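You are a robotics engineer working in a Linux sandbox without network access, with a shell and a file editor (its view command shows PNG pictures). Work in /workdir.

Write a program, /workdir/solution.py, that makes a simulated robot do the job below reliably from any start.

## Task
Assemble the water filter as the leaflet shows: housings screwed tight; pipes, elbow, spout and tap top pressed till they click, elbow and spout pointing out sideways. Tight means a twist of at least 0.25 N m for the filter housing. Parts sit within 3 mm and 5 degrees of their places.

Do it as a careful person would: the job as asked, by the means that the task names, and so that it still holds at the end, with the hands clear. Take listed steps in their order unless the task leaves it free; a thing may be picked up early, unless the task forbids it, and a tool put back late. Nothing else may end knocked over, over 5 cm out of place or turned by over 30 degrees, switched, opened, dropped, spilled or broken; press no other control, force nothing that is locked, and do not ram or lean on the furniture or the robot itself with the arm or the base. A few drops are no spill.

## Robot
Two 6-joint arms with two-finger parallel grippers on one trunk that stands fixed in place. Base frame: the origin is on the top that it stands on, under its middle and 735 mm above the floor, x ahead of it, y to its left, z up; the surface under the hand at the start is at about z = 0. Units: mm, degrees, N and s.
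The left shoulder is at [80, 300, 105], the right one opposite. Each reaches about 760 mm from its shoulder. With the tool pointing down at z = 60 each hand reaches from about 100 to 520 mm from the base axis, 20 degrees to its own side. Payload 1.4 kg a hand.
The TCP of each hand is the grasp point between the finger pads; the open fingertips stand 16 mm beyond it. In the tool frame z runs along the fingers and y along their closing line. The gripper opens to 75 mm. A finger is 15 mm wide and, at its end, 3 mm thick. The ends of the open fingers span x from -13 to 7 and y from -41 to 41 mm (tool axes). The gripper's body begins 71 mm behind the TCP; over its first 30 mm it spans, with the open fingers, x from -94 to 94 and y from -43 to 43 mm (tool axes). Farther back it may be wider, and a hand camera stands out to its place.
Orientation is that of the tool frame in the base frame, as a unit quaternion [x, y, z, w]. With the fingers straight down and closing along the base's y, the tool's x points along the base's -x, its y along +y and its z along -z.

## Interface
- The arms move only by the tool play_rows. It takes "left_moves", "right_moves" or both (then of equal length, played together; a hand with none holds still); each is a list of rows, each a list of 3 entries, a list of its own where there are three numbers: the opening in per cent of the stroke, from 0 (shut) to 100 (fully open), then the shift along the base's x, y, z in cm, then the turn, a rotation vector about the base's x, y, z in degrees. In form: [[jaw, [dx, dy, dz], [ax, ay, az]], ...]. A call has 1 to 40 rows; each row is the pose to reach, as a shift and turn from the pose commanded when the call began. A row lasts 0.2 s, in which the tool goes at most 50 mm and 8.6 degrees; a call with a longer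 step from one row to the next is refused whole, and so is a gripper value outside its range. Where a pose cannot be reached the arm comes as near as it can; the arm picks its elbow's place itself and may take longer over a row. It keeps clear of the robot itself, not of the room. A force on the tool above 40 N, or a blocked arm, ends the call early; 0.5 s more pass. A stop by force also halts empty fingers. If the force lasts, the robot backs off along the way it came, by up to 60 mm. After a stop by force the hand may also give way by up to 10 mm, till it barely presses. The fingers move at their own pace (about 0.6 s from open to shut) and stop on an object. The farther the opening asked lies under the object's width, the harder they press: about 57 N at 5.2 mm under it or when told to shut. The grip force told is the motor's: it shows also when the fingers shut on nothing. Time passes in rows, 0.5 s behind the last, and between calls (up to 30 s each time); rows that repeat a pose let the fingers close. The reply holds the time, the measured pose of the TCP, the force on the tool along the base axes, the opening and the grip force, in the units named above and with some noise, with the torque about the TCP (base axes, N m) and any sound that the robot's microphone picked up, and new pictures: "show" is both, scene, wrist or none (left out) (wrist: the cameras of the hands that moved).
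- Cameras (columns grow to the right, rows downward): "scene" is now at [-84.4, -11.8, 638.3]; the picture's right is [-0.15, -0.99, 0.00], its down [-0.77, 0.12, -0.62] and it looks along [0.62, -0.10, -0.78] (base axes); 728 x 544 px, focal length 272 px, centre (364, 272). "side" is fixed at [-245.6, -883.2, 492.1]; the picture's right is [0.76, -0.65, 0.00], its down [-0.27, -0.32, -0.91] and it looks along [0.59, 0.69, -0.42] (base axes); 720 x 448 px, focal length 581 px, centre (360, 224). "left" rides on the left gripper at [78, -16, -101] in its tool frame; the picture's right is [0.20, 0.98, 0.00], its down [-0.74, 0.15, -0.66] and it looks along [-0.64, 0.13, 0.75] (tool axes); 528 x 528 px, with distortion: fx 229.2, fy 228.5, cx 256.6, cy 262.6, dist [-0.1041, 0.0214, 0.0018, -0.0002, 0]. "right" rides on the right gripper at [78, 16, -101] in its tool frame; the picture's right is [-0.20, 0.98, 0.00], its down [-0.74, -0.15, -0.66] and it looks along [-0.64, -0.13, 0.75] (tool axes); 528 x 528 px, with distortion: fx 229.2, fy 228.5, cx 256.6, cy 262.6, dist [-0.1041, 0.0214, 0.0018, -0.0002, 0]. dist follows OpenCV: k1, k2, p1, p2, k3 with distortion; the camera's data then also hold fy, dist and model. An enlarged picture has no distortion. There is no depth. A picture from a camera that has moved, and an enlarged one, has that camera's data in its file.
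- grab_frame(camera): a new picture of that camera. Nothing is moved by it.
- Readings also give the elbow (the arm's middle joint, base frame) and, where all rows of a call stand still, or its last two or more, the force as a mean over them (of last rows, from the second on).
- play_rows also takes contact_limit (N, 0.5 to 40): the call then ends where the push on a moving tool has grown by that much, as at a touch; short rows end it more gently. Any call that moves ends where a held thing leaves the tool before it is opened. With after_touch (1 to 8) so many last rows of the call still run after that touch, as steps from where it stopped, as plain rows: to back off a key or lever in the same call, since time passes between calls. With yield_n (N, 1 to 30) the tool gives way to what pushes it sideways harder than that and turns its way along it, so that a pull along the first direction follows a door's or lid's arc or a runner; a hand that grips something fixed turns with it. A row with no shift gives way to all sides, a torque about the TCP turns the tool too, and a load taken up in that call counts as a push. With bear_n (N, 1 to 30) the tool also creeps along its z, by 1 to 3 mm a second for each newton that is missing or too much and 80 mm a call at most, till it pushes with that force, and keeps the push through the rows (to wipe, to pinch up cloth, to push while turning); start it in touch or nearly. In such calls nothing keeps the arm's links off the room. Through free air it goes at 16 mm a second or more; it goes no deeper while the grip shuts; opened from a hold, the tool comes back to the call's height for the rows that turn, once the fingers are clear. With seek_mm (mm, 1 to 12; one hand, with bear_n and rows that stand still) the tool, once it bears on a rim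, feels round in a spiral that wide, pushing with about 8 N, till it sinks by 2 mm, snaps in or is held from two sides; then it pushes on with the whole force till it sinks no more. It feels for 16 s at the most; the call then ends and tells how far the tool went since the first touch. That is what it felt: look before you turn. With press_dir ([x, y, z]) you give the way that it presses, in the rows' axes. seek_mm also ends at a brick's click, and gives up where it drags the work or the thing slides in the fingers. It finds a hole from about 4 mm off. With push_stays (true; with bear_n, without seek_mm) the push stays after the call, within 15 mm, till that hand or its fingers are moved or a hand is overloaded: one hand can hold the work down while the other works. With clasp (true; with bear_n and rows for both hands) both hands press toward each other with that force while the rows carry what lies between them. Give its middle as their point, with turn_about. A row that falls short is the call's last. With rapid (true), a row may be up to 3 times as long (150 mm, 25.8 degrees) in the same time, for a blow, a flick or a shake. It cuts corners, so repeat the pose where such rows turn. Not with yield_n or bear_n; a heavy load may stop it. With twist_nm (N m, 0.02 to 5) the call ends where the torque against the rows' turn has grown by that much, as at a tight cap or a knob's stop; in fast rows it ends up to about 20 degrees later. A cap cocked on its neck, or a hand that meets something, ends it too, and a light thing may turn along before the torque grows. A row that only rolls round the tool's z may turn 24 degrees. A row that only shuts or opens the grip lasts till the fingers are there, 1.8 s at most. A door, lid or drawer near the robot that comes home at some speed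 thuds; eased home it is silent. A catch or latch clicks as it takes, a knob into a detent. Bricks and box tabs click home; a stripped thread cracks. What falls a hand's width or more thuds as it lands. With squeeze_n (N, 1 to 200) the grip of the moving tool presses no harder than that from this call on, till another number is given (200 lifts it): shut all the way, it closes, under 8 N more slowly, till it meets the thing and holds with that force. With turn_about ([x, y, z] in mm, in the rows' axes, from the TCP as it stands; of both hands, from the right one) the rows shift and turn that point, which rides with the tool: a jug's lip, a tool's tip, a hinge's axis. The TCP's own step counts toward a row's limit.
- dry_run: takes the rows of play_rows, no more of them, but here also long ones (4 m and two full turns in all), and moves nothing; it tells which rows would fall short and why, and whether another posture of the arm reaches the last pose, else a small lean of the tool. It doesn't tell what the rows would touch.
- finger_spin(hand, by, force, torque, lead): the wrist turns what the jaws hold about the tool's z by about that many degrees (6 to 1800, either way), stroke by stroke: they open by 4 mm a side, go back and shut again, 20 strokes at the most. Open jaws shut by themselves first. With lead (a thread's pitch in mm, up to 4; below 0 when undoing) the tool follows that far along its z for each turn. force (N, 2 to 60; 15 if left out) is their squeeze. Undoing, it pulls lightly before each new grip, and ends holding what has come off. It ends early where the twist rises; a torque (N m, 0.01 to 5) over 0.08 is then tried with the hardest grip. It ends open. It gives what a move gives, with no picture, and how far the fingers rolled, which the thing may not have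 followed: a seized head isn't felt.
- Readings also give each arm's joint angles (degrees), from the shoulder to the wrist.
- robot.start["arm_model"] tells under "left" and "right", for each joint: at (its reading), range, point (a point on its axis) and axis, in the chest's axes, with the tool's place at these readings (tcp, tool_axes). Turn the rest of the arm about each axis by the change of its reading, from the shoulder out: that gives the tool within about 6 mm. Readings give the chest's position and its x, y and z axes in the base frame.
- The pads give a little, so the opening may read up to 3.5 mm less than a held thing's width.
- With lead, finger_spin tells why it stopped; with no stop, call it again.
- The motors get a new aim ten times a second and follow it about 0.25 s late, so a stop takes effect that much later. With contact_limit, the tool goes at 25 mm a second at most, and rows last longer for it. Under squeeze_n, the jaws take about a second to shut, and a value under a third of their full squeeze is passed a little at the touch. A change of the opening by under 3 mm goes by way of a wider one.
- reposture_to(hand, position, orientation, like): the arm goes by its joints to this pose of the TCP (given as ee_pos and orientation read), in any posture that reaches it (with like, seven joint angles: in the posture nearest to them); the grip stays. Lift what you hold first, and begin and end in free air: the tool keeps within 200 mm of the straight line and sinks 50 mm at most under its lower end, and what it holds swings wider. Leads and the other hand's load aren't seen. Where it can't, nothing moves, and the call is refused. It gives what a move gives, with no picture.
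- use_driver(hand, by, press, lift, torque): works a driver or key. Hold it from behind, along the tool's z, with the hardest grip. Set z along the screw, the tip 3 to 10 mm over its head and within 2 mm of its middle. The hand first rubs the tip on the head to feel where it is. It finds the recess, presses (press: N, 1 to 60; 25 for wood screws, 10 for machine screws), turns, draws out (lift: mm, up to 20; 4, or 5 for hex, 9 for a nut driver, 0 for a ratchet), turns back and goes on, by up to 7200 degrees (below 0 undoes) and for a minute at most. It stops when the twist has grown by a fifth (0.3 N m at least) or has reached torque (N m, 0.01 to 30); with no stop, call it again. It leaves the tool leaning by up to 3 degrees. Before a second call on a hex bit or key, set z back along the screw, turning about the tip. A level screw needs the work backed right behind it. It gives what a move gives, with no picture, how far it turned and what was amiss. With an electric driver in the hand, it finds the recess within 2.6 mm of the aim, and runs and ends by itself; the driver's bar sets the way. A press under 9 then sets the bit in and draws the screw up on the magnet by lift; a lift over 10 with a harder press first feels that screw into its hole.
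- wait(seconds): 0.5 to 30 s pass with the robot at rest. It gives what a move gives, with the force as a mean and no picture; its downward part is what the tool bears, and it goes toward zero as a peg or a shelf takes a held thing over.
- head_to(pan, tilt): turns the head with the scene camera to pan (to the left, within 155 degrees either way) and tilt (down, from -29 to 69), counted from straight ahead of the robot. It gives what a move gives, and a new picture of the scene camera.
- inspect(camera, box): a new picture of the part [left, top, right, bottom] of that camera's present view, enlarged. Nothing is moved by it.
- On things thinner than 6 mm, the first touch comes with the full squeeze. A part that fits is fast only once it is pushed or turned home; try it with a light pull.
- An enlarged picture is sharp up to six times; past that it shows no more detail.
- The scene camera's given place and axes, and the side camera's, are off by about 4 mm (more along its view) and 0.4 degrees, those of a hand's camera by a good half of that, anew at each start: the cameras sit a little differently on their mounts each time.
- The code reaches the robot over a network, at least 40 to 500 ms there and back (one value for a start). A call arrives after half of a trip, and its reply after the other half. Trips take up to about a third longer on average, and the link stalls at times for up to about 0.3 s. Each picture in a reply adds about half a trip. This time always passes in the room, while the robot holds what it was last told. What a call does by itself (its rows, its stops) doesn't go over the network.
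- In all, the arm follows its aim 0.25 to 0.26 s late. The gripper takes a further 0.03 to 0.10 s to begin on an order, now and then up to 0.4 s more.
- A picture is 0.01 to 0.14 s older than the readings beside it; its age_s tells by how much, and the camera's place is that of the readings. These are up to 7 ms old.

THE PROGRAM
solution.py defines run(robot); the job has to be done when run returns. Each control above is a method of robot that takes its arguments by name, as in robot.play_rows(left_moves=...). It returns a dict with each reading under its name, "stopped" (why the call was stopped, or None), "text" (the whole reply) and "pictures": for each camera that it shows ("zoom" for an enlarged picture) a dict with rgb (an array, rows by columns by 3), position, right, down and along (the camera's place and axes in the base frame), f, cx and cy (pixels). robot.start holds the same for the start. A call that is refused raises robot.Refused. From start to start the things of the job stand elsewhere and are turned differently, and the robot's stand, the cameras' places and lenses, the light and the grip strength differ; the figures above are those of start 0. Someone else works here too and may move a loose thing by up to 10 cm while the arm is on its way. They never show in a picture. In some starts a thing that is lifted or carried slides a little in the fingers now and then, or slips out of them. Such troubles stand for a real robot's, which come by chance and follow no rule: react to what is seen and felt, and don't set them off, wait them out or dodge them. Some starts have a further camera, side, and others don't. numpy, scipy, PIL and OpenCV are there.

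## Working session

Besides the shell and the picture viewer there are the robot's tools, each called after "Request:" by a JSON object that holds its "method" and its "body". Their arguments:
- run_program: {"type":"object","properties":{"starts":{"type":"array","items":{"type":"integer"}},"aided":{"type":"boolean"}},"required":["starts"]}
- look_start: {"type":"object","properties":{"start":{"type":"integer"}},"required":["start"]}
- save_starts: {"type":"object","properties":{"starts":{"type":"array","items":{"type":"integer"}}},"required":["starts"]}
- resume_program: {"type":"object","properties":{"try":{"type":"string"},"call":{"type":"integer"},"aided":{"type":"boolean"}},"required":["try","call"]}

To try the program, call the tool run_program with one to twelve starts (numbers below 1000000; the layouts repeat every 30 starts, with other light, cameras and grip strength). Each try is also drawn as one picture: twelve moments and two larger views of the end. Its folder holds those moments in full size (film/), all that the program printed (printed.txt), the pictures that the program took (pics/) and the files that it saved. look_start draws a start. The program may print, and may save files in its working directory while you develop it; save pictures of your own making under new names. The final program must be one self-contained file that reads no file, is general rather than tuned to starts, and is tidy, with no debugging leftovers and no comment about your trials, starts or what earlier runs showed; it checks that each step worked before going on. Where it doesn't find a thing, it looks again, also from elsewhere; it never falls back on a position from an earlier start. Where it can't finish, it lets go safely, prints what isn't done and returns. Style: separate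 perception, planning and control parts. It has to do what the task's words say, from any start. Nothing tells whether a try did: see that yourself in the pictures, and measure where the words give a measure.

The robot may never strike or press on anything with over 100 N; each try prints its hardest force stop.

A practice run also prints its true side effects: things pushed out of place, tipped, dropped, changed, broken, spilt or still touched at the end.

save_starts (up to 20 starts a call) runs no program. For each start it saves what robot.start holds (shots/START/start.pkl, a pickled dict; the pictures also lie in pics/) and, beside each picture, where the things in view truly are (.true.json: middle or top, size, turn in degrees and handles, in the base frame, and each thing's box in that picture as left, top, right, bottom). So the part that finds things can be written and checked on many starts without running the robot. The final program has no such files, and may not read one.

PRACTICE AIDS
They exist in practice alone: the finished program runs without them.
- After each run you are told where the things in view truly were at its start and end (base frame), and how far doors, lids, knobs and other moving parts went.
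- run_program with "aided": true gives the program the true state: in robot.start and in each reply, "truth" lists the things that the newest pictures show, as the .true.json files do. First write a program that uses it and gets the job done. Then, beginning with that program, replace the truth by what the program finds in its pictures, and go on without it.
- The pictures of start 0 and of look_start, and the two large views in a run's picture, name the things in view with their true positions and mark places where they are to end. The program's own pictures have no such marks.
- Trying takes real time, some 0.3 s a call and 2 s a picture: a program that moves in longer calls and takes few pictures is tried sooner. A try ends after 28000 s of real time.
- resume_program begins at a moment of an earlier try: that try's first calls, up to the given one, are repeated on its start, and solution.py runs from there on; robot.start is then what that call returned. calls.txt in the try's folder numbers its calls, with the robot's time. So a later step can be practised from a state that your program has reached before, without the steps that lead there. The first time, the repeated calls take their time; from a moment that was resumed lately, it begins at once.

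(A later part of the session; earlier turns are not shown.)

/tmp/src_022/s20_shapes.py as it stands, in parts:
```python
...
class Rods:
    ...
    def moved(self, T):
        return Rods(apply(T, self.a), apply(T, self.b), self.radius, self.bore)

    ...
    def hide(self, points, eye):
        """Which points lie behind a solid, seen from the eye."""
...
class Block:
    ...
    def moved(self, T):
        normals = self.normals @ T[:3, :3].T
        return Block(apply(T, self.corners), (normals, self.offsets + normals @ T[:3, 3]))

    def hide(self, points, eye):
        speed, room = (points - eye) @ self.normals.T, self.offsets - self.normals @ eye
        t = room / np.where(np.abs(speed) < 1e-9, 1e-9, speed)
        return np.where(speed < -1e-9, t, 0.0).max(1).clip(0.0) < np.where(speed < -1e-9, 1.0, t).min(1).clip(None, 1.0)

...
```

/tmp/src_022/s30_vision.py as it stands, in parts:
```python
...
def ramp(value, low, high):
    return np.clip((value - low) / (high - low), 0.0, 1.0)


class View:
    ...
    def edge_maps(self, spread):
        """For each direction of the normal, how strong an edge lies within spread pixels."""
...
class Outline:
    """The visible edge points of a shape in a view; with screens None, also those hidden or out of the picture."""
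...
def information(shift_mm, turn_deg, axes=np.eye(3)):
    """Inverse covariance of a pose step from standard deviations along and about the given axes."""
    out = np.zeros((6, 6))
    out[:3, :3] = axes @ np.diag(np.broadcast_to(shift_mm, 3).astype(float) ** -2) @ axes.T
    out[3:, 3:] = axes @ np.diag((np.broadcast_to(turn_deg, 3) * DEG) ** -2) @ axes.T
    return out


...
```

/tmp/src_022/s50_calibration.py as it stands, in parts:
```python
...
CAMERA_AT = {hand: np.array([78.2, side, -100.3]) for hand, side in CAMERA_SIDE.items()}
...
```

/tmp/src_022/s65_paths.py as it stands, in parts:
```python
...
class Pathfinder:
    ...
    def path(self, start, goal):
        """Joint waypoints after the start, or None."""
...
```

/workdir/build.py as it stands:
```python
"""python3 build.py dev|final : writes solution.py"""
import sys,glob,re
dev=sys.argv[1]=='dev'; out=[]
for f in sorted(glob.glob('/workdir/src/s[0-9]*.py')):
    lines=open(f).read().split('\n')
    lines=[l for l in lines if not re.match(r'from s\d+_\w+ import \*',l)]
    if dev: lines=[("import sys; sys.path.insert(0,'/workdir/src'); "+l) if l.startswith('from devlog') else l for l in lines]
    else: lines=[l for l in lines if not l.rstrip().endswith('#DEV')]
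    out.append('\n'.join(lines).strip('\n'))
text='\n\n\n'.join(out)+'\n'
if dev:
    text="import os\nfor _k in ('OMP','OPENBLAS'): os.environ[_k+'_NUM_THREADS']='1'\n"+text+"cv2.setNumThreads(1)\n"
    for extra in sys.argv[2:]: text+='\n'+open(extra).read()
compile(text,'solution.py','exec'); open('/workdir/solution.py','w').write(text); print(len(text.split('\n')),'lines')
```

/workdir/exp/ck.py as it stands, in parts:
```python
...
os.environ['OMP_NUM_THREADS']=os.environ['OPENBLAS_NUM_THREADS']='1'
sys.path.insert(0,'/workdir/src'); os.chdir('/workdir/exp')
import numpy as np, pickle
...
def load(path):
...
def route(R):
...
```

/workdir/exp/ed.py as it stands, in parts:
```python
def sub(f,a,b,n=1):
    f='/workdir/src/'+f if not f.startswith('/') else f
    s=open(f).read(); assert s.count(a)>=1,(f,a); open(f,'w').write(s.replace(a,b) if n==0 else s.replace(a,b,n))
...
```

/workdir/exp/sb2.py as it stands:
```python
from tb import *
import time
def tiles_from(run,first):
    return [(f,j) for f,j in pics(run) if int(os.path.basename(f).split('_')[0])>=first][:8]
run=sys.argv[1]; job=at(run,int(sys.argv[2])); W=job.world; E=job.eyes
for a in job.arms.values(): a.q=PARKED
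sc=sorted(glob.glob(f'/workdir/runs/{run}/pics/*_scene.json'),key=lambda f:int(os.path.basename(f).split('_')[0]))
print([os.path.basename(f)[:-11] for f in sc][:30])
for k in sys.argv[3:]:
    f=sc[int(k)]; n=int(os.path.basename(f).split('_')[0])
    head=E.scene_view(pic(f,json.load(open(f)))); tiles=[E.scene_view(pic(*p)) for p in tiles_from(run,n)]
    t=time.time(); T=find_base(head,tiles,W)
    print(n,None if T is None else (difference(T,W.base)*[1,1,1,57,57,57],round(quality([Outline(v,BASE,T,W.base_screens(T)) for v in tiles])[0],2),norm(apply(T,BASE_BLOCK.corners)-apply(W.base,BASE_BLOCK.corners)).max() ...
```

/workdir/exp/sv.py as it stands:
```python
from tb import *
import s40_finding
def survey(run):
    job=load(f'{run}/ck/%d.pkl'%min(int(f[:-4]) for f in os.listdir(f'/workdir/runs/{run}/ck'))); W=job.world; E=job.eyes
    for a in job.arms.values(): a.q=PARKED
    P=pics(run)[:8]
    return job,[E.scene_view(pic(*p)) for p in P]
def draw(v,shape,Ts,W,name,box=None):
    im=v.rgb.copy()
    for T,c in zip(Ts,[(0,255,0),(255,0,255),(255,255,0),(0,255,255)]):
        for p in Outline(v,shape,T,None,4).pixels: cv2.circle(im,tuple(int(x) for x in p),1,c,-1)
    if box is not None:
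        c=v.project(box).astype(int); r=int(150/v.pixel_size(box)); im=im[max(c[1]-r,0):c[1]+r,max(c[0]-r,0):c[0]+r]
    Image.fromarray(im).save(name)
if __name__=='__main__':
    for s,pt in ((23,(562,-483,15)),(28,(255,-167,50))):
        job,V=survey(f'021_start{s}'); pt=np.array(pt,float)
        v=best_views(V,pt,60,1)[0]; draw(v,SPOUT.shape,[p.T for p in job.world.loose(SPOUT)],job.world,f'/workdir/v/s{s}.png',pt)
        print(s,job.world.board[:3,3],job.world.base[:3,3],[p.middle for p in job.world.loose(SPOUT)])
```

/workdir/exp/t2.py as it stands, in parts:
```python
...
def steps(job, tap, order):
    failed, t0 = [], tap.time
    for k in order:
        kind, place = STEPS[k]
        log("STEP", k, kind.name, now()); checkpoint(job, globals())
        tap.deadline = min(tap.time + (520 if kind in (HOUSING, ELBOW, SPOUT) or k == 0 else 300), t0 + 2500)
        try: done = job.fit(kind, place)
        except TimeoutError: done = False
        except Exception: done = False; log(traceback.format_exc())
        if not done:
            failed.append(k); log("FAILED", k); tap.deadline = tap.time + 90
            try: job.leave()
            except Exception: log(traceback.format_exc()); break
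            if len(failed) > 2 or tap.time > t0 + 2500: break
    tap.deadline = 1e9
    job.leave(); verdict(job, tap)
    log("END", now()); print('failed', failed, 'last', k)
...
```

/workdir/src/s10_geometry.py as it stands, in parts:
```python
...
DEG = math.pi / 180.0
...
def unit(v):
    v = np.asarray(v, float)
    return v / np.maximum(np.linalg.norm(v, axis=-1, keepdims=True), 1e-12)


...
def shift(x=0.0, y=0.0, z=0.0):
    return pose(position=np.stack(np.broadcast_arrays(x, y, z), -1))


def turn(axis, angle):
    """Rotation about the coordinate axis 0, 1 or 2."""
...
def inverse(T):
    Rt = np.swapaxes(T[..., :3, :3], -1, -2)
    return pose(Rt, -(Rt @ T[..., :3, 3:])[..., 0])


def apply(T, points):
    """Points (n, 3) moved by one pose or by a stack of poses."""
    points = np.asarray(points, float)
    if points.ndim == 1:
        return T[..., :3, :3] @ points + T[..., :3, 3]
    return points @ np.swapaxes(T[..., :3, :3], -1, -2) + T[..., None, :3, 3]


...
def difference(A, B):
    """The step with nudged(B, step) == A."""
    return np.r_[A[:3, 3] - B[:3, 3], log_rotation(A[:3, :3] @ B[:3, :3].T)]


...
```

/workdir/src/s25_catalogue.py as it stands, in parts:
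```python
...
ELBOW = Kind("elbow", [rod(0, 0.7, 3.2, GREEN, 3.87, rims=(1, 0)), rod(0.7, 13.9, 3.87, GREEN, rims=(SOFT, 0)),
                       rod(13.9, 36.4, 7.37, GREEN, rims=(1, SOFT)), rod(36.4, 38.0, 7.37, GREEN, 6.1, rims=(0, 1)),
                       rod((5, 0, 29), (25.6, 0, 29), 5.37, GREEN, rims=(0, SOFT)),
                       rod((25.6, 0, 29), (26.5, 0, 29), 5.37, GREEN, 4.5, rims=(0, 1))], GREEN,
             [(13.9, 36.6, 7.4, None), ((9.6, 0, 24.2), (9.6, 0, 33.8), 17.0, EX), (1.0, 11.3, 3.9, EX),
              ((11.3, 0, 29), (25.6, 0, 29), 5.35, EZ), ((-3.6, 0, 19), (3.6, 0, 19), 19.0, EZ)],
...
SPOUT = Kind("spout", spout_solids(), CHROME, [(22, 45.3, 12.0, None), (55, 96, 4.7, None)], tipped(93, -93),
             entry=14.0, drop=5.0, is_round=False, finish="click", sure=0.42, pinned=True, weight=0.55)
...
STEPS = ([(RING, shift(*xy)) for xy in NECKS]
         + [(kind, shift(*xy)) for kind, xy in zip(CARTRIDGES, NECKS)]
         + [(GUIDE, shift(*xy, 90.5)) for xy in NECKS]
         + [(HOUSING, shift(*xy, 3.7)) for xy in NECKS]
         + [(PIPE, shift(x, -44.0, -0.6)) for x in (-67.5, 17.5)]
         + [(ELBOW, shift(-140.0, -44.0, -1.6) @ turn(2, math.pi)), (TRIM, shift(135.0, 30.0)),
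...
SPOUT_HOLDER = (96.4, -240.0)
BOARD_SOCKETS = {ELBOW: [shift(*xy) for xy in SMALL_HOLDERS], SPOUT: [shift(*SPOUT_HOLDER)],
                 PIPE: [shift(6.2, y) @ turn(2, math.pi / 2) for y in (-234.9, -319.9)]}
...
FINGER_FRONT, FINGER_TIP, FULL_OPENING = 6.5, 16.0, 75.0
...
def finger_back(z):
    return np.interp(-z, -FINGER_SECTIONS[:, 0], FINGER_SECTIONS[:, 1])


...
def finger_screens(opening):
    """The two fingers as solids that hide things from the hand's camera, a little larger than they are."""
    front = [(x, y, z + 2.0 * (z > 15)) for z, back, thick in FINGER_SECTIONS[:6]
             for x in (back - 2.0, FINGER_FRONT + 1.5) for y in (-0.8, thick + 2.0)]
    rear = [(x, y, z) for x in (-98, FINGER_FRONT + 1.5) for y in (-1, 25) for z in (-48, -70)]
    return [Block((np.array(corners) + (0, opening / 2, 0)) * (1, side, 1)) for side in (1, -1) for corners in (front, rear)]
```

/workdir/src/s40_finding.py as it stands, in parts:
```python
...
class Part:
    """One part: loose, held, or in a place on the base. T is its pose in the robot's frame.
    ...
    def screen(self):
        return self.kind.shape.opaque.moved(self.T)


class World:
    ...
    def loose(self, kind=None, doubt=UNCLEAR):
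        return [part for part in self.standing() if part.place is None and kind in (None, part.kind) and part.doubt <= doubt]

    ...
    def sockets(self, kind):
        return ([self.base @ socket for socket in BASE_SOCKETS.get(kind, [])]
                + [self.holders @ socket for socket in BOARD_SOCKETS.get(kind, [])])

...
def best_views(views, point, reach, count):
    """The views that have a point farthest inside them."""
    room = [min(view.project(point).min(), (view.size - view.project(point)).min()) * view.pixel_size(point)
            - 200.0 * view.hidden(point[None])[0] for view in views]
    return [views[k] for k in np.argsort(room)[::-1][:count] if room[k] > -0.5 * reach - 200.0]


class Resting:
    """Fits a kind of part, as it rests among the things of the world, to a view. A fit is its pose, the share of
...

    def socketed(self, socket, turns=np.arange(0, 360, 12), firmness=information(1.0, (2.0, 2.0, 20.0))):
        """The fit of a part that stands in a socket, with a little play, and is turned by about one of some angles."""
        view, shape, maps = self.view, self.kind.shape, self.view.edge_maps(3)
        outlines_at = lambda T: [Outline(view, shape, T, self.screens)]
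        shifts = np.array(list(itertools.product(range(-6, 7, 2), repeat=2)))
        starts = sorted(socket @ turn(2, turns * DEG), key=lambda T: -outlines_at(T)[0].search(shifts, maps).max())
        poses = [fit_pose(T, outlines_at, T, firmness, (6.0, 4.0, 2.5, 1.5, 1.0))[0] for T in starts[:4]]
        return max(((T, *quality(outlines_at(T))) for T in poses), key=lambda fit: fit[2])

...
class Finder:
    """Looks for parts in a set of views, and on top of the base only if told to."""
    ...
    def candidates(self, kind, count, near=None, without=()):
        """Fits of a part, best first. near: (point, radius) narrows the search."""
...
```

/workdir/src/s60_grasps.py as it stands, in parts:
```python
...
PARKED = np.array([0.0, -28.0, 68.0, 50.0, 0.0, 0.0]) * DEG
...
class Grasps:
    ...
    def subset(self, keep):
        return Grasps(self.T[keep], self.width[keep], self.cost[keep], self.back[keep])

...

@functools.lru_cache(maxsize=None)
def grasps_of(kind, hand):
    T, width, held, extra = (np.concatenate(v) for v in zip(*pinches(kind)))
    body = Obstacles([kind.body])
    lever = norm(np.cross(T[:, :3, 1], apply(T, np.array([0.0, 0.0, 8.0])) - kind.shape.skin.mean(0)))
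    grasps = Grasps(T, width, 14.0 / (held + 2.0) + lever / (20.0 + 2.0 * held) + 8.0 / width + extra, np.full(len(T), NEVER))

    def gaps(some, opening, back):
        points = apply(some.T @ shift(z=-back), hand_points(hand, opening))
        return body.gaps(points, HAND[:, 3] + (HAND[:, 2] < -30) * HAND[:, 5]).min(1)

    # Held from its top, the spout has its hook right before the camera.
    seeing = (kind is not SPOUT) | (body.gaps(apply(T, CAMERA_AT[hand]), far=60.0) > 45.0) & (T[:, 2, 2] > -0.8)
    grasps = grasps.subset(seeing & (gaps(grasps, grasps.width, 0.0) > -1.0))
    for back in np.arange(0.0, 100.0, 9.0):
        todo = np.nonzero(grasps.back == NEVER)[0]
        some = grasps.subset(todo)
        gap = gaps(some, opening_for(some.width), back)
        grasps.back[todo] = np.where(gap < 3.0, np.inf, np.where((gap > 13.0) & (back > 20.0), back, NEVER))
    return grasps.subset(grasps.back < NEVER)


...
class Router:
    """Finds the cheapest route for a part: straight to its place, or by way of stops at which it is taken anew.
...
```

```bash
cd /workdir/exp && python3 sb2.py 022_start57 14 3 4 5 6 7 8 9; python3 sb2.py 022_start39 17 3 4 5; cat > s36.py <<'EOF'
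from sv import *
import time
for run in sys.argv[1:]:
    job,V=survey(run); W=job.world
    W.parts=[p for p in W.parts if p.kind is not SPOUT]
    t=time.time()
    sock=W.sockets(SPOUT)[1]; v=best_views(V,apply(sock,SPOUT.shape.middle),0.0,1)[0]
    T,share,ev=Resting(v,SPOUT,W).socketed(sock)
    fits=Finder(V,W).candidates(SPOUT,6)
    print(run,'holder fit',round(share,2),round(ev),(inverse(W.board)@T)[:3,3],'| best',[(round(f[1],2),round(f[2]),(inverse(W.board)@f[0])[:3,3].round()) for f in fits[:2]],round(time.time()-t,1),flush=True)
    if run.endswith('36'): draw(v,SPOUT.shape,[T],W,'/workdir/v/m.png',apply(T,SPOUT.shape.middle))
EOF
python3 s36.py 022_start36 022_start32 022_start34 022_start35 022_start38 022_start39 022_start50 022_start51 022_start53 022_start57 022_start58 022_start77
```

```text
['000', '007', '008', '093', '654', '702', '726', '803', '873', '891', '1002', '1042', '1119']
93 (array([ 3.3,  2.2, -0.5,  0.2, -0.1, -0.8]), np.float64(0.82), np.float64(6.551393273200877)) 0.5 s
654 (array([-0.5,  1.1, -0.9,  0.2, -0.2, -0. ]), np.float64(0.73), np.float64(2.0795063075985283)) 0.5 s
702 (array([-0.5,  1.1, -0.9,  0.2, -0.2, -0. ]), np.float64(0.74), np.float64(2.025761329525402)) 0.5 s
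726 (array([-0.5,  1.1, -0.9,  0.2, -0.2, -0. ]), np.float64(0.73), np.float64(2.0269538080106844)) 0.5 s
803 (array([-0.9,  0.5, -0.9,  0.2, -0.2,  0.2]), np.float64(0.74), np.float64(1.7495746621679886)) 0.5 s
873 (array([-1. ,  0.5, -0.8,  0.2, -0.1,  0.2]), np.float64(0.73), np.float64(1.7139376684462253)) 0.5 s
891 (array([-1. ,  0.5, -0.8,  0.2, -0.1,  0.2]), np.float64(0.73), np.float64(1.7142811153970103)) 0.5 s
['000', '006', '007', '181', '410', '738', '760', '778', '826', '859', '877', '1106']
181 (array([15.1,  8.3, -0.4, -0.6,  0.1,  7.5]), np.float64(0.78), np.float64(40.4882470874793)) 1.6 s
410 (array([-1.5,  3.9, -0.9, -0.4, -0.2,  0.6]), np.float64(0.76), np.float64(6.08550272605043)) 0.5 s
738 (array([ 2.6,  5.9, -0.5, -0.5, -0.2, -2.7]), np.float64(0.64), np.float64(14.69399860163324)) 0.5 s
022_start36 holder fit 0.46 48 [  96.3 -239.3   -0.4] | best [(np.float64(0.46), 48, array([  96., -239.,   -0.]))] 3.6
022_start32 holder fit 0.15 -59 [  96.  -240.7   -0.2] | best [(np.float64(0.49), 101, array([  58., -484.,    6.])), (np.float64(0.32), 26, array([  61., -506.,   -8.]))] 4.2
022_start34 holder fit 0.15 -50 [  96.2 -239.2   -0.6] | best [(np.float64(0.56), 121, array([-183., -322.,   -8.]))] 4.5
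022_start35 holder fit 0.13 -62 [  96.  -240.6   -0.3] | best [(np.float64(0.48), 102, array([-185., -125.,    2.])), (np.float64(0.37), 33, array([-195., -158.,   41.]))] 4.5
022_start38 holder fit 0.16 -54 [  95.5 -240.4   -0.6] | best [(np.float64(0.52), 119, array([  87., -503.,    4.]))] 3.8
022_start39 holder fit 0.16 -56 [  95.6 -240.3   -0.6] | best [(np.float64(0.47), 86, array([  94., -175.,   14.])), (np.float64(0.29), 25, array([364., 484.,  11.]))] 3.4
022_start50 holder fit 0.16 -49 [  96.3 -239.2   -0.6] | best [(np.float64(0.46), 90, array([ 161., -244.,   11.]))] 4.1
022_start51 holder fit 0.16 -46 [  95.9 -240.6    0. ] | best [(np.float64(0.52), 116, array([  42., -413.,   15.])), (np.float64(0.29), 7, array([  80., -374.,    5.]))] 4.9
022_start53 holder fit 0.13 -64 [  95.9 -240.5   -0.3] | best [(np.float64(0.57), 93, array([ 121., -471.,    2.]))] 4.2
022_start57 holder fit 0.14 -61 [  96.  -240.8   -0.1] | best [(np.float64(0.49), 91, array([  29., -434.,   14.])), (np.float64(0.46), 73, array([  19., -429.,   14.]))] 5.6
022_start58 holder fit 0.14 -64 [  95.7 -239.6   -0.7] | best [(np.float64(0.55), 128, array([-155., -129.,  -10.]))] 3.9
022_start77 holder fit 0.15 -52 [  95.4 -240.3   -0.7] | best [(np.float64(0.58), 137, array([-145.,  -61.,   22.]))] 4.2
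```

```bash
cd /workdir && sed -n 652,735p runs/022_start57/log.txt | cut -c1-170
```

```text
   tiles #195
survey (tap[203,-357,11]0.73 spou[388,-243,22]0.49 trim[388,-401,6]0.73) missing ()
   held 0.65 [1.38 0.77 0.09] [-1.13 0.58 0.70] #203
  anyhow 2.07
  onward 2.07 stop [160.1 7.60 4.48] [-0.67 -0.36 0.65]
   held 0.75 [-0.99 -0.60 -0.34] [0.42 -0.41 -0.55] #204
   glide [3.04 0.33 3.50] dq [0.17 -0.62 -0.33 -0.39 -0.25 0.90]
   glide [-0.25 0.01 -1.02] dq [-0.05 -0.23 0.56 0.78 -0.12 -0.25]
  leg right 29.80 stop tilt 23 > 67 w 34.00 at [175.1 -6.04 6.62] [call 690 t 1462 cpu 104 mem 320]
   look prior 0.85 78.85 ((0.60 35.37) (0.40 13.77))
   sight 0.76 chi 0 [-0.00 -0.01 0.11] [0.24 0.06 0.11] #205
   examined elbow (1.55) moved [4.08 5.54 -0.38] 1.19
   glide [1.09 0.58 -0.48] dq [0.02 -0.05 0.01 0.30 -0.26 0.22]
   glide [-0.28 0.59 0.40] dq [-0.02 0.16 -0.20 -0.20 0.29 -0.04]
   gripped 32.30 of 34.00
   held 0.68 [0.72 0.04 -1.12] [1.84 0.63 0.42] #206
  onward 19.15 stop [188.8 164.3 41.4] [0.01 -0.00 1.00]
   held 0.66 [-0.77 0.25 0.28] [0.46 -0.60 -0.01] #207
   sight 0.47 chi 11 [0.32 -1.67 2.50] [1.01 0.07 -0.66] #208
  at [0.89 -1.37 27.8]
   glide [-1.83 -0.21 -1.21] dq [0.10 -0.02 0.09 -0.20 0.22 0.06]
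   held 0.60 [0.03 -0.02 0.09] [0.05 0.16 -0.01] #209
   sight 0.44 chi 2 [-0.69 -0.42 -0.30] [-0.00 0.08 0.01] #210
  at [1.36 0.18 17.9]
   head cost 1.60
   glide [0.79 3.17 6.00] dq [0.02 -0.14 -0.43 0.56 -0.23 -0.02]
  entered [-0.31 -3.88 14.1] of 11.20
  push 3.50 [-2.20 -1.70 13.8] read [1.90 7.60 -1.40] 32.30
  push 3.50 [-1.86 -1.67 13.5] read [2.90 3.90 1.50] 32.30
   glide [-0.77 1.24 0.01] dq [-0.04 0.09 -0.29 -0.28 0.57 -0.19]
   held 0.62 [0.11 0.02 -0.07] [0.04 0.43 -0.05] #211
   sight 0.44 chi 4 [-0.46 -1.49 0.09] [-0.03 -0.04 0.11] #212
  at [1.21 -2.41 19.1]
   head cost 1.60
   hand costs [1.30]
   glide [0.92 3.64 5.70] dq [0.02 0.00 -0.51 0.66 -0.26 -0.06]
  entered [-0.38 -4.36 13.8] of 11.20
   glide [-1.14 0.64 -0.75] dq [0.17 0.19 0.03 0.29 -0.23 -0.05]
   held 0.63 [-0.23 0.15 -0.09] [-0.02 0.26 0.07] #213
   sight 0.40 chi 12 [-2.53 -1.47 0.62] [-0.08 0.05 0.20] #214
  at [-0.66 -2.74 18.0]
   head cost 1.60
   hand costs []
   glide [0.95 2.72 6.42] dq [0.00 -0.26 -0.31 0.66 -0.22 -0.09]
  entered [-0.59 -3.47 14.5] of 11.20
  push 3.50 [-0.68 1.69 13.7] read [0.70 5.40 2.70] 32.20
  push 3.50 [-0.48 -1.69 13.7] read [-0.50 -4.50 2.40] 32.20
   glide [0.51 0.47 -0.41] dq [-0.01 0.20 -0.29 -0.28 -0.17 0.19]
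   held 0.62 [0.29 -0.09 0.23] [0.14 0.33 -0.11] #215
   sight 0.52 chi 3 [-0.83 -1.07 -0.11] [-0.11 0.03 0.08] #216
  at [-1.97 -3.09 18.4]
   head cost 1.60
   glide [1.55 1.37 5.63] dq [-0.08 -0.38 0.01 0.81 -0.19 0.04]
  entered [-2.22 -3.64 13.7] of 11.20
  push 3.50 [-1.64 1.54 13.1] read [2.50 -1.30 0.70] 32.20
  push 3.50 [-1.28 -0.28 13.3] read [-0.50 -8.10 1.30] 32.20
   glide [0.48 -0.31 -0.81] dq [-0.07 0.06 -0.07 -0.24 0.10 -0.06]
   held 0.64 [-0.04 0.25 -0.07] [-0.06 -0.56 0.06] #217
   sight 0.54 chi 1 [-0.43 -0.41 0.12] [-0.02 -0.00 0.06] #218
  at [0.12 0.80 18.3]
   head cost 1.60
   glide [0.50 0.15 4.81] dq [-0.01 -0.56 0.07 0.25 -0.12 -0.16]
  entered [0.23 0.80 12.7] of 11.20
  push 3.50 [0.99 9.76 -0.69] read [1.20 -2.10 3.20] 32.20
   glide [0.30 -0.44 0.02] dq [-0.02 -0.05 -0.03 -0.21 -0.07 0.07]
   held 0.63 [-0.16 -0.32 -0.04] [0.24 -0.13 -0.18] #219
   sight 0.53 chi 0 [0.12 -0.11 0.21] [-0.00 0.04 -0.09] #220
  at [0.42 -0.07 19.0]
   head cost 1.60
   glide [0.76 1.64 5.84] dq [0.00 -0.40 -0.02 0.76 -0.17 -0.19]
  entered [0.60 -3.03 13.9] of 11.20
  push 3.50 [-0.89 7.00 6.02] read [0.50 4.10 -0.10] 32.20
   glide [0.43 -0.10 1.34] dq [-0.04 -0.16 -0.04 -0.06 0.02 -0.09]
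   held 0.60 [0.11 0.02 0.01] [-0.01 -0.12 0.05] #221
   sight 0.53 chi 1 [0.55 -0.23 0.18] [-0.03 -0.01 -0.02] #222
  at [-1.12 0.57 20.4]
   head cost 1.60
   glide [0.69 2.70 5.34] dq [-0.01 -0.18 -0.05 1.13 -0.10 -0.02]
  entered [-1.44 -2.75 13.5] of 11.20
  push 3.50 [-2.56 12.8 -0.79] read [-0.20 2.40 3.60] 32.20
 TROUBLE the elbow does not go in [call 743 t 1561 cpu 116 mem 320]
 TROUBLE the base is not to be seen [call 756 t 1569 cpu 118 mem 320]
   slipped? (0.33 0.33 0.27 0.27 0.24 0.24 0.24 0.25)
   held 0.33 [-0.09 0.42 0.99] [-0.91 -1.28 0.48] #223
```

View /workdir/v/m.png

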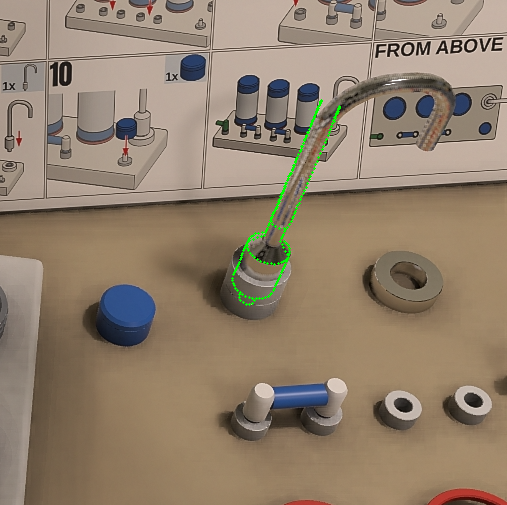

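```bash
cd /workdir/exp && ls ../shots | head -40 | tr '\n' ' '; cat > s36b.py <<'EOF'
from sv import *
job,V=survey('022_start36'); W=job.world
for f in glob.glob('/workdir/shots/6/**/*.true.json',recursive=True):
    j=json.load(open(f)); th=j['things'] if isinstance(j,dict) else j
    print(f,[e for e in th if 'spout' in e['name']])
print(W.board[:3,3])
sock=W.sockets(SPOUT)[1]; v=best_views(V,apply(sock,SPOUT.shape.middle),0.0,1)[0]
R=Resting(v,SPOUT,W); Ts=[]
for a in range(0,360,20):
    T,s,e=R.socketed(sock,np.array([a])); print(a,round(s,2),round(e),difference(T,sock)*[1,1,1,57,57,57],round(Outline(v,SPOUT.shape,T,R.screens).share,2)); Ts.append((e,T))
for dz in (0,3,6,10,14):
  for a in (260,270,280,290):
    T,s,e=R.socketed(sock@shift(z=dz),np.array([a])); print(dz,a,round(s,2),round(e),difference(T,sock)*[1,1,1,57,57,57])
EOF
python3 s36b.py
```

```text
0 1 10 11 12 13 14 15 16 17 18 19 2 3 4 5 6 7 8 9 /workdir/shots/6/pics/000_side.true.json []
/workdir/shots/6/pics/000_scene.true.json []
/workdir/shots/6/pics/000_right.true.json []
/workdir/shots/6/pics/000_left.true.json []
[295.7 -51.8  12. ]
0 0.25 -20 [ 0.4  0.3  0.4  1.3 -1.  10.3] 0.86
20 0.26 -17 [ 0.3  0.7  0.1  1.9 -0.5 18.6] 0.87
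40 0.28 -8 [-0.1  0.7  0.1  1.9 -0.8 54.5] 0.87
60 0.28 -7 [-0.1  0.7  0.1  2.  -0.7 54.6] 0.87
80 0.32 9 [ 0.5  0.3  0.5  0.4 -1.7 90.2] 0.87
100 0.32 7 [ -0.1   0.6  -0.    1.8  -1.6 103.6] 0.86
120 0.3 0 [  0.9  -0.2   1.   -1.8  -1.8 110.4] 0.87
140 0.33 9 [ -0.2   0.2  -0.1   1.1  -2.1 140.9] 0.83
160 0.46 47 [  0.4   0.3   0.2  -0.2  -1.9 146.9] 0.84
180 0.29 -2 [   0.5    0.2    0.4    1.7    1.7 -176.7] 0.86
200 0.23 -30 [  -0.1    0.5   -0.     0.3    2.6 -148.3] 0.87
220 0.25 -21 [  -0.     0.5   -0.     0.7    2.2 -134.7] 0.87
240 0.28 -8 [   0.2    0.3    0.2    1.3    1.3 -112.8] 0.87
260 0.41 45 [  0.4   0.4   0.3   1.7   0.6 -89.3] 0.87
280 0.34 15 [  1.3  -0.1   0.6   2.   -1.9 -78.7] 0.87
300 0.27 -13 [  0.5   0.3   0.3   1.7  -0.3 -54. ] 0.86
320 0.31 4 [  0.5   0.4   0.5   1.6  -0.5 -38. ] 0.85
340 0.26 -15 [ 0.2  0.4  0.2  1.5 -0.5 -0.6] 0.86
0 260 0.41 45 [  0.4   0.4   0.3   1.7   0.6 -89.3]
0 270 0.41 46 [  0.5   0.4   0.3   1.7   0.6 -89.3]
0 280 0.34 15 [  1.3  -0.1   0.6   2.   -1.9 -78.7]
0 290 0.28 -7 [  0.7   0.3   0.6   1.8  -0.5 -62.9]
3 260 0.43 53 [ -0.6   0.8   2.3   1.8  -0.2 -89.2]
3 270 0.43 53 [ -0.6   0.8   2.4   1.8  -0.2 -89.1]
3 280 0.36 22 [  0.4   0.1   3.1   2.   -2.8 -78.4]
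3 290 0.28 -7 [  0.    0.5   2.9   1.7  -2.  -66.7]
6 260 0.41 43 [ -1.5   1.3   4.5   1.9  -0.9 -88.7]
6 270 0.41 43 [ -1.5   1.2   4.5   1.9  -0.9 -88.7]
6 280 0.36 25 [ -0.6   0.6   5.3   2.   -3.6 -77.9]
6 290 0.28 -9 [ -0.8   0.8   5.2   1.7  -3.1 -66.5]
10 260 0.37 29 [ -0.1   0.3   9.7   2.6  -3.9 -88.1]
10 270 0.37 29 [ -0.1   0.3   9.7   2.6  -3.9 -88.1]
10 280 0.18 -50 [ -0.1   0.1  10.2   1.6   0.4 -76. ]
10 290 0.18 -49 [ -0.1   0.1  10.    1.6  -0.8 -67. ]
14 260 0.2 -39 [ -0.2   0.   13.8   1.7  -0.7 -88.4]
14 270 0.2 -41 [ -0.2   0.2  14.    1.8  -0.1 -88.2]
14 280 0.18 -48 [  0.1  -0.1  14.3   1.4   1.5 -76. ]
14 290 0.17 -50 [ -0.1   0.1  14.1   1.6  -0.2 -58.7]
```

```bash
cd /workdir && cat > /tmp/e3.py <<'EOF'
import sys; sys.path.insert(0,'/workdir/exp')
from ed import *
sub('s25_catalogue.py','SPOUT: [shift(*SPOUT_HOLDER)]','SPOUT: [shift(*SPOUT_HOLDER, 1.5)]')
sub('s40_finding.py','''    def socketed(self, socket, turns=np.arange(0, 360, 12), firmness=information(1.0, (2.0, 2.0, 20.0))):
        """The fit of a part that stands in a socket, with a little play, and is turned by about one of some angles."""
        view, shape, maps = self.view, self.kind.shape, self.view.edge_maps(3)
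''','''    def socketed(self, socket, turns=None, firmness=information(1.0, (2.0, 2.0, 20.0))):
        """The fit of a part that stands in a socket, with a little play, and is turned by about one of some angles."""
        view, shape, maps = self.view, self.kind.shape, self.view.edge_maps(3)
        if turns is None:
            # With its hook in line with the camera, the spout's outline would count the stem's edges twice.
            turns = np.arange(0, 360, 10)
            aside = np.abs((socket @ turn(2, turns * DEG))[:, :3, 1] @ unit(view.eye - socket[:3, 3]))
            turns = turns[(self.kind is not SPOUT) | (aside > 0.35 * aside.max())]
''')
# 6 elbow grips
sub('s60_grasps.py','''    grasps = grasps.subset(seeing & (gaps(grasps, grasps.width, 0.0) > -1.0))
''','''    grasps = grasps.subset(seeing & (gaps(grasps, grasps.width, 0.0) > -1.0))
    grasps = grasps.subset(~fouls_fingers(kind, grasps))
    if kind is ELBOW:
        grasps.cost += hidden_outlet_cost(hand, grasps)
''')
sub('s60_grasps.py','''@functools.lru_cache(maxsize=None)
def grasps_of(''','''def fouls_fingers(kind, grasps):
    """Whether the fingers would meet something that sticks out of the part before they shut on it."""
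    x, y, z = np.moveaxis(apply(inverse(grasps.T), kind.shape.skin), -1, 0)
    between_fingers = (z < FINGER_TIP - 0.5) & (z > -42.0) & (x < FINGER_FRONT - 0.5) & (x > finger_back(z) + 0.5)
    return (between_fingers & (np.abs(y) > grasps.width[:, None] / 2 + 0.8)).any(1)


def hidden_outlet_cost(hand, grasps):
    """The hand's camera can tell where the elbow points only if it sees the outlet."""
    outlet, seen = ELBOW.shape.skin[ELBOW.shape.skin[:, 0] > 18.0], []
    for T, width in zip(inverse(grasps.T), grasps.width):
        screens = finger_screens(round(width)) + [ELBOW.body.subset(slice(2)).moved(T)]
        seen.append(1.0 - np.any([screen.hide(apply(T, outlet), CAMERA_AT[hand]) for screen in screens], 0).mean())
    return 3.5 * ramp(np.array(seen), 0.5, 0.1)


@functools.lru_cache(maxsize=None)
def grasps_of(''')
EOF
python3 /tmp/e3.py; cd exp; python3 s36.py 022_start36 022_start32 022_start57; (python3 plan6.py 14 0 30 v > /tmp/p14.txt 2>&1 &) ; mkdir -p /tmp/old && cp -r /tmp/src_022/* /tmp/old/ ; sed 's#/workdir/src#/tmp/old#' ck.py > /tmp/old/ck.py; head -5 plan2.py
```

```text
022_start36 holder fit 0.43 50 [  96.4 -239.5    1.3] | best [(np.float64(0.43), 50, array([  96., -239.,    1.]))] 4.6
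022_start32 holder fit 0.13 -67 [  95.6 -240.3    0.7] | best [(np.float64(0.49), 101, array([  58., -484.,    6.])), (np.float64(0.32), 26, array([  61., -506.,   -8.]))] 5.3
022_start57 holder fit 0.12 -70 [  95.7 -240.4    0.7] | best [(np.float64(0.49), 91, array([  29., -434.,   14.])), (np.float64(0.46), 73, array([  19., -429.,   14.]))] 6.8
"""closed-loop planning with noise on synthetic layouts: plan2.py step first count"""
from ck import *
K={k.name:k for k,_ in STEPS}
class A:
    def __init__(s,h): s.hand,s.q=h,PARKED
```

```bash
cd /workdir/exp && cat > r36.py <<'EOF'
from sv import *
job,V=survey('022_start36'); W0=job.world
W0.parts=[p for p in W0.parts if p.kind is not SPOUT]
T=Finder(V,W0).candidates(SPOUT,6)[0][0]; print(difference(T,W0.board)*[1,1,1,57,57,57])
for step in (12,14):
    job=at('022_start36',step); W=job.world
    for a in job.arms.values(): a.q=PARKED
    W.parts=[p for p in W.parts if p.kind is not SPOUT]+[Part(SPOUT,T)]
    for s in (step,16):
        kind,place=STEPS[s]
        print(step,kind.name,route(Router(W,job.arms,W.loose(kind)[0],W.base@place)))
EOF
python3 r36.py; sleep 200; cat /tmp/p14.txt
```

```text
[  96.4 -239.5    1.3    1.7    0.1  -89.2]
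12 link pipe 2.5
  right w12 gc1.7 z[-0.4  0.2 -0.9]: tilt25 c0.0 at[ 302. -287.   12.] up[ 0. -0.  1.]S > tilt27 c0.7 at[333. -37.  47.] up[-0. -0.  1.]S
12 spout 11.2
  left w9 gc2.2 z[ 0.5  0.8 -0.3]: tilt75 c1.8 at[ 392. -291.   13.] up[-0.  0.  1.]S > tilt74 c7.2 at[119. -63.  43.] up[-0. -0.  1.]S
14 elbow 14.9
  right w38 gc1.9 z[ 0. -1.  0.]: tilt4 c0.2 at[ 390. -526.    7.] up[-0.1  1.  -0. ] > tilt4 c0.3 at[264.  62.  19.] up[-0.1  1.   0. ]
  left w34 gc2.4 z[ 0.  -0.8 -0.6]: tilt38 c1.0 at[264.  62.  19.] up[-0.1  1.   0. ] > tilt52 c2.0 at[402. -53.  47.] up[0. 0. 1.]S
14 spout 11.0
  left w9 gc2.2 z[ 0.5  0.8 -0.3]: tilt75 c1.8 at[ 392. -291.   13.] up[-0.  0.  1.]S > tilt74 c7.0 at[117. -63.  43.] up[-0. -0.  1.]S
  0 base [ 315. -148.] yaw 166  R18(9>9) L10(3>90S) 2s
  1 base [355.  99.] yaw -90  L18(12>12) L9(30>60S) 3s
  2 base [353. 100.] yaw -90  R23(9>9) L12(23>68S) 2s
  3 base [ 375. -197.] yaw -96  R21(23>68S) R3(0>0S) 2s
  4 base [482.   1.] yaw -11  R18(9>9) R9(30>60S) 3s
  5 base [348. 197.] yaw -90  L25(19>19) L14(45>46S) L3(8>8S) 4s
  6 base [273. -55.] yaw 166  R16(45>45S) R4(8>9S) 2s
  7 base [277.  11.] yaw 2  L25(9>9) R14(45>45S) R2(0>1S) 3s
  8 base [277.   6.] yaw 93  L23(9>9) L14(38>52S) R3(22>22S) 6s
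  9 base [520.  78.] yaw 175  L27(45>45S) L10(52>52S) 1s
  10 base [ 315. -148.] yaw 166  R19(11>11) L10(3>90S) 1s
  11 base [355.  99.] yaw -90  R23(38>52S) R9(37>37S) 2s
  12 base [353. 100.] yaw -90  L27(4>4) R18(45>45S) L4(38>38S) 4s
  13 base [ 504. -130.] yaw -165  R26(30>60S) R10(52>52S) 1s
  14 base [410. -39.] yaw -168  R17(4>4) L8(3>90S) 1s
  15 base [348. 197.] yaw -90  R26(30>30) L14(45>46S) L4(8>8S) 3s
  16 base [273. -55.] yaw 166  R25(4>4) R15(45>45S) R4(8>9S) 5s
  17 base [277.  11.] yaw 2  R10(30>60S) 0s
  18 base [365.  49.] yaw 30  R23(4>4) R13(45>45S) R2(15>15S) 4s
  19 base [371.  90.] yaw 22  R4(38>52S) 0s
  20 base [ 315. -148.] yaw 166  R25(4>4) R15(53>38S) R4(7>8S) 5s
  21 base [355.  99.] yaw -90  R22(12>12) L12(23>67S) 2s
  22 base [353. 100.] yaw -90  R20(9>9) L11(23>68S) 2s
  23 base [ 453. -168.] yaw 41  R26(9>9) R16(45>45S) R3(30>30S) 4s
  24 base [ 344. -104.] yaw -178  R20(38>52S) R8(37>38S) 2s
  25 base [348. 197.] yaw -90  R24(4>4) L16(45>46S) L3(8>8S) 3s
  26 base [273. -55.] yaw 166  R15(53>38S) R4(8>9S) 2s
  27 base [277.  11.] yaw 2  R13(45>45S) R2(0>1S) 1s
  28 base [501.  79.] yaw -177  R23(45>45S) L9(45>45S) 1s
  29 base [260.  14.] yaw 95  R15(38>52S) R3(30>30S) 1s
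14 elbow bad 0 of 30 legs [ 0  2 18 10] slack 0 73s
```

```bash
cd /workdir && sed -i 's/(520 if kind in/(600 if kind in/; s/t0 + 2500/t0 + 2700/g' exp/t2.py && python3 exp/lint.py | tail -8; python3 build.py dev exp/t2.py && python3 -c "import ast;ast.parse(open('solution.py').read())" && rm -rf /tmp/src_023 && cp -r src /tmp/src_023
df -h /workdir | tail -1
```

```text
unused local tile scene_tiles
unused local fitted sight_held
unused local M lambda
unused local eyes view_from_elsewhere
unused local slack cheapest
never used ['deadline', 'restore', 'run']
unknown attrs ['CDLL', 'LOCK_EX', 'LOCK_NB', 'Refused', 'STEP', 'environ', 'equations', 'flock', 'format_exc', 'grab_frame', 'head_to', 'inspect', 'mallopt', 'play_rows', 'reposture_to', 'truth', 'vertices']
long lines 35
3696 lines
/dev/vda        252G   14G   68G  17% /
```

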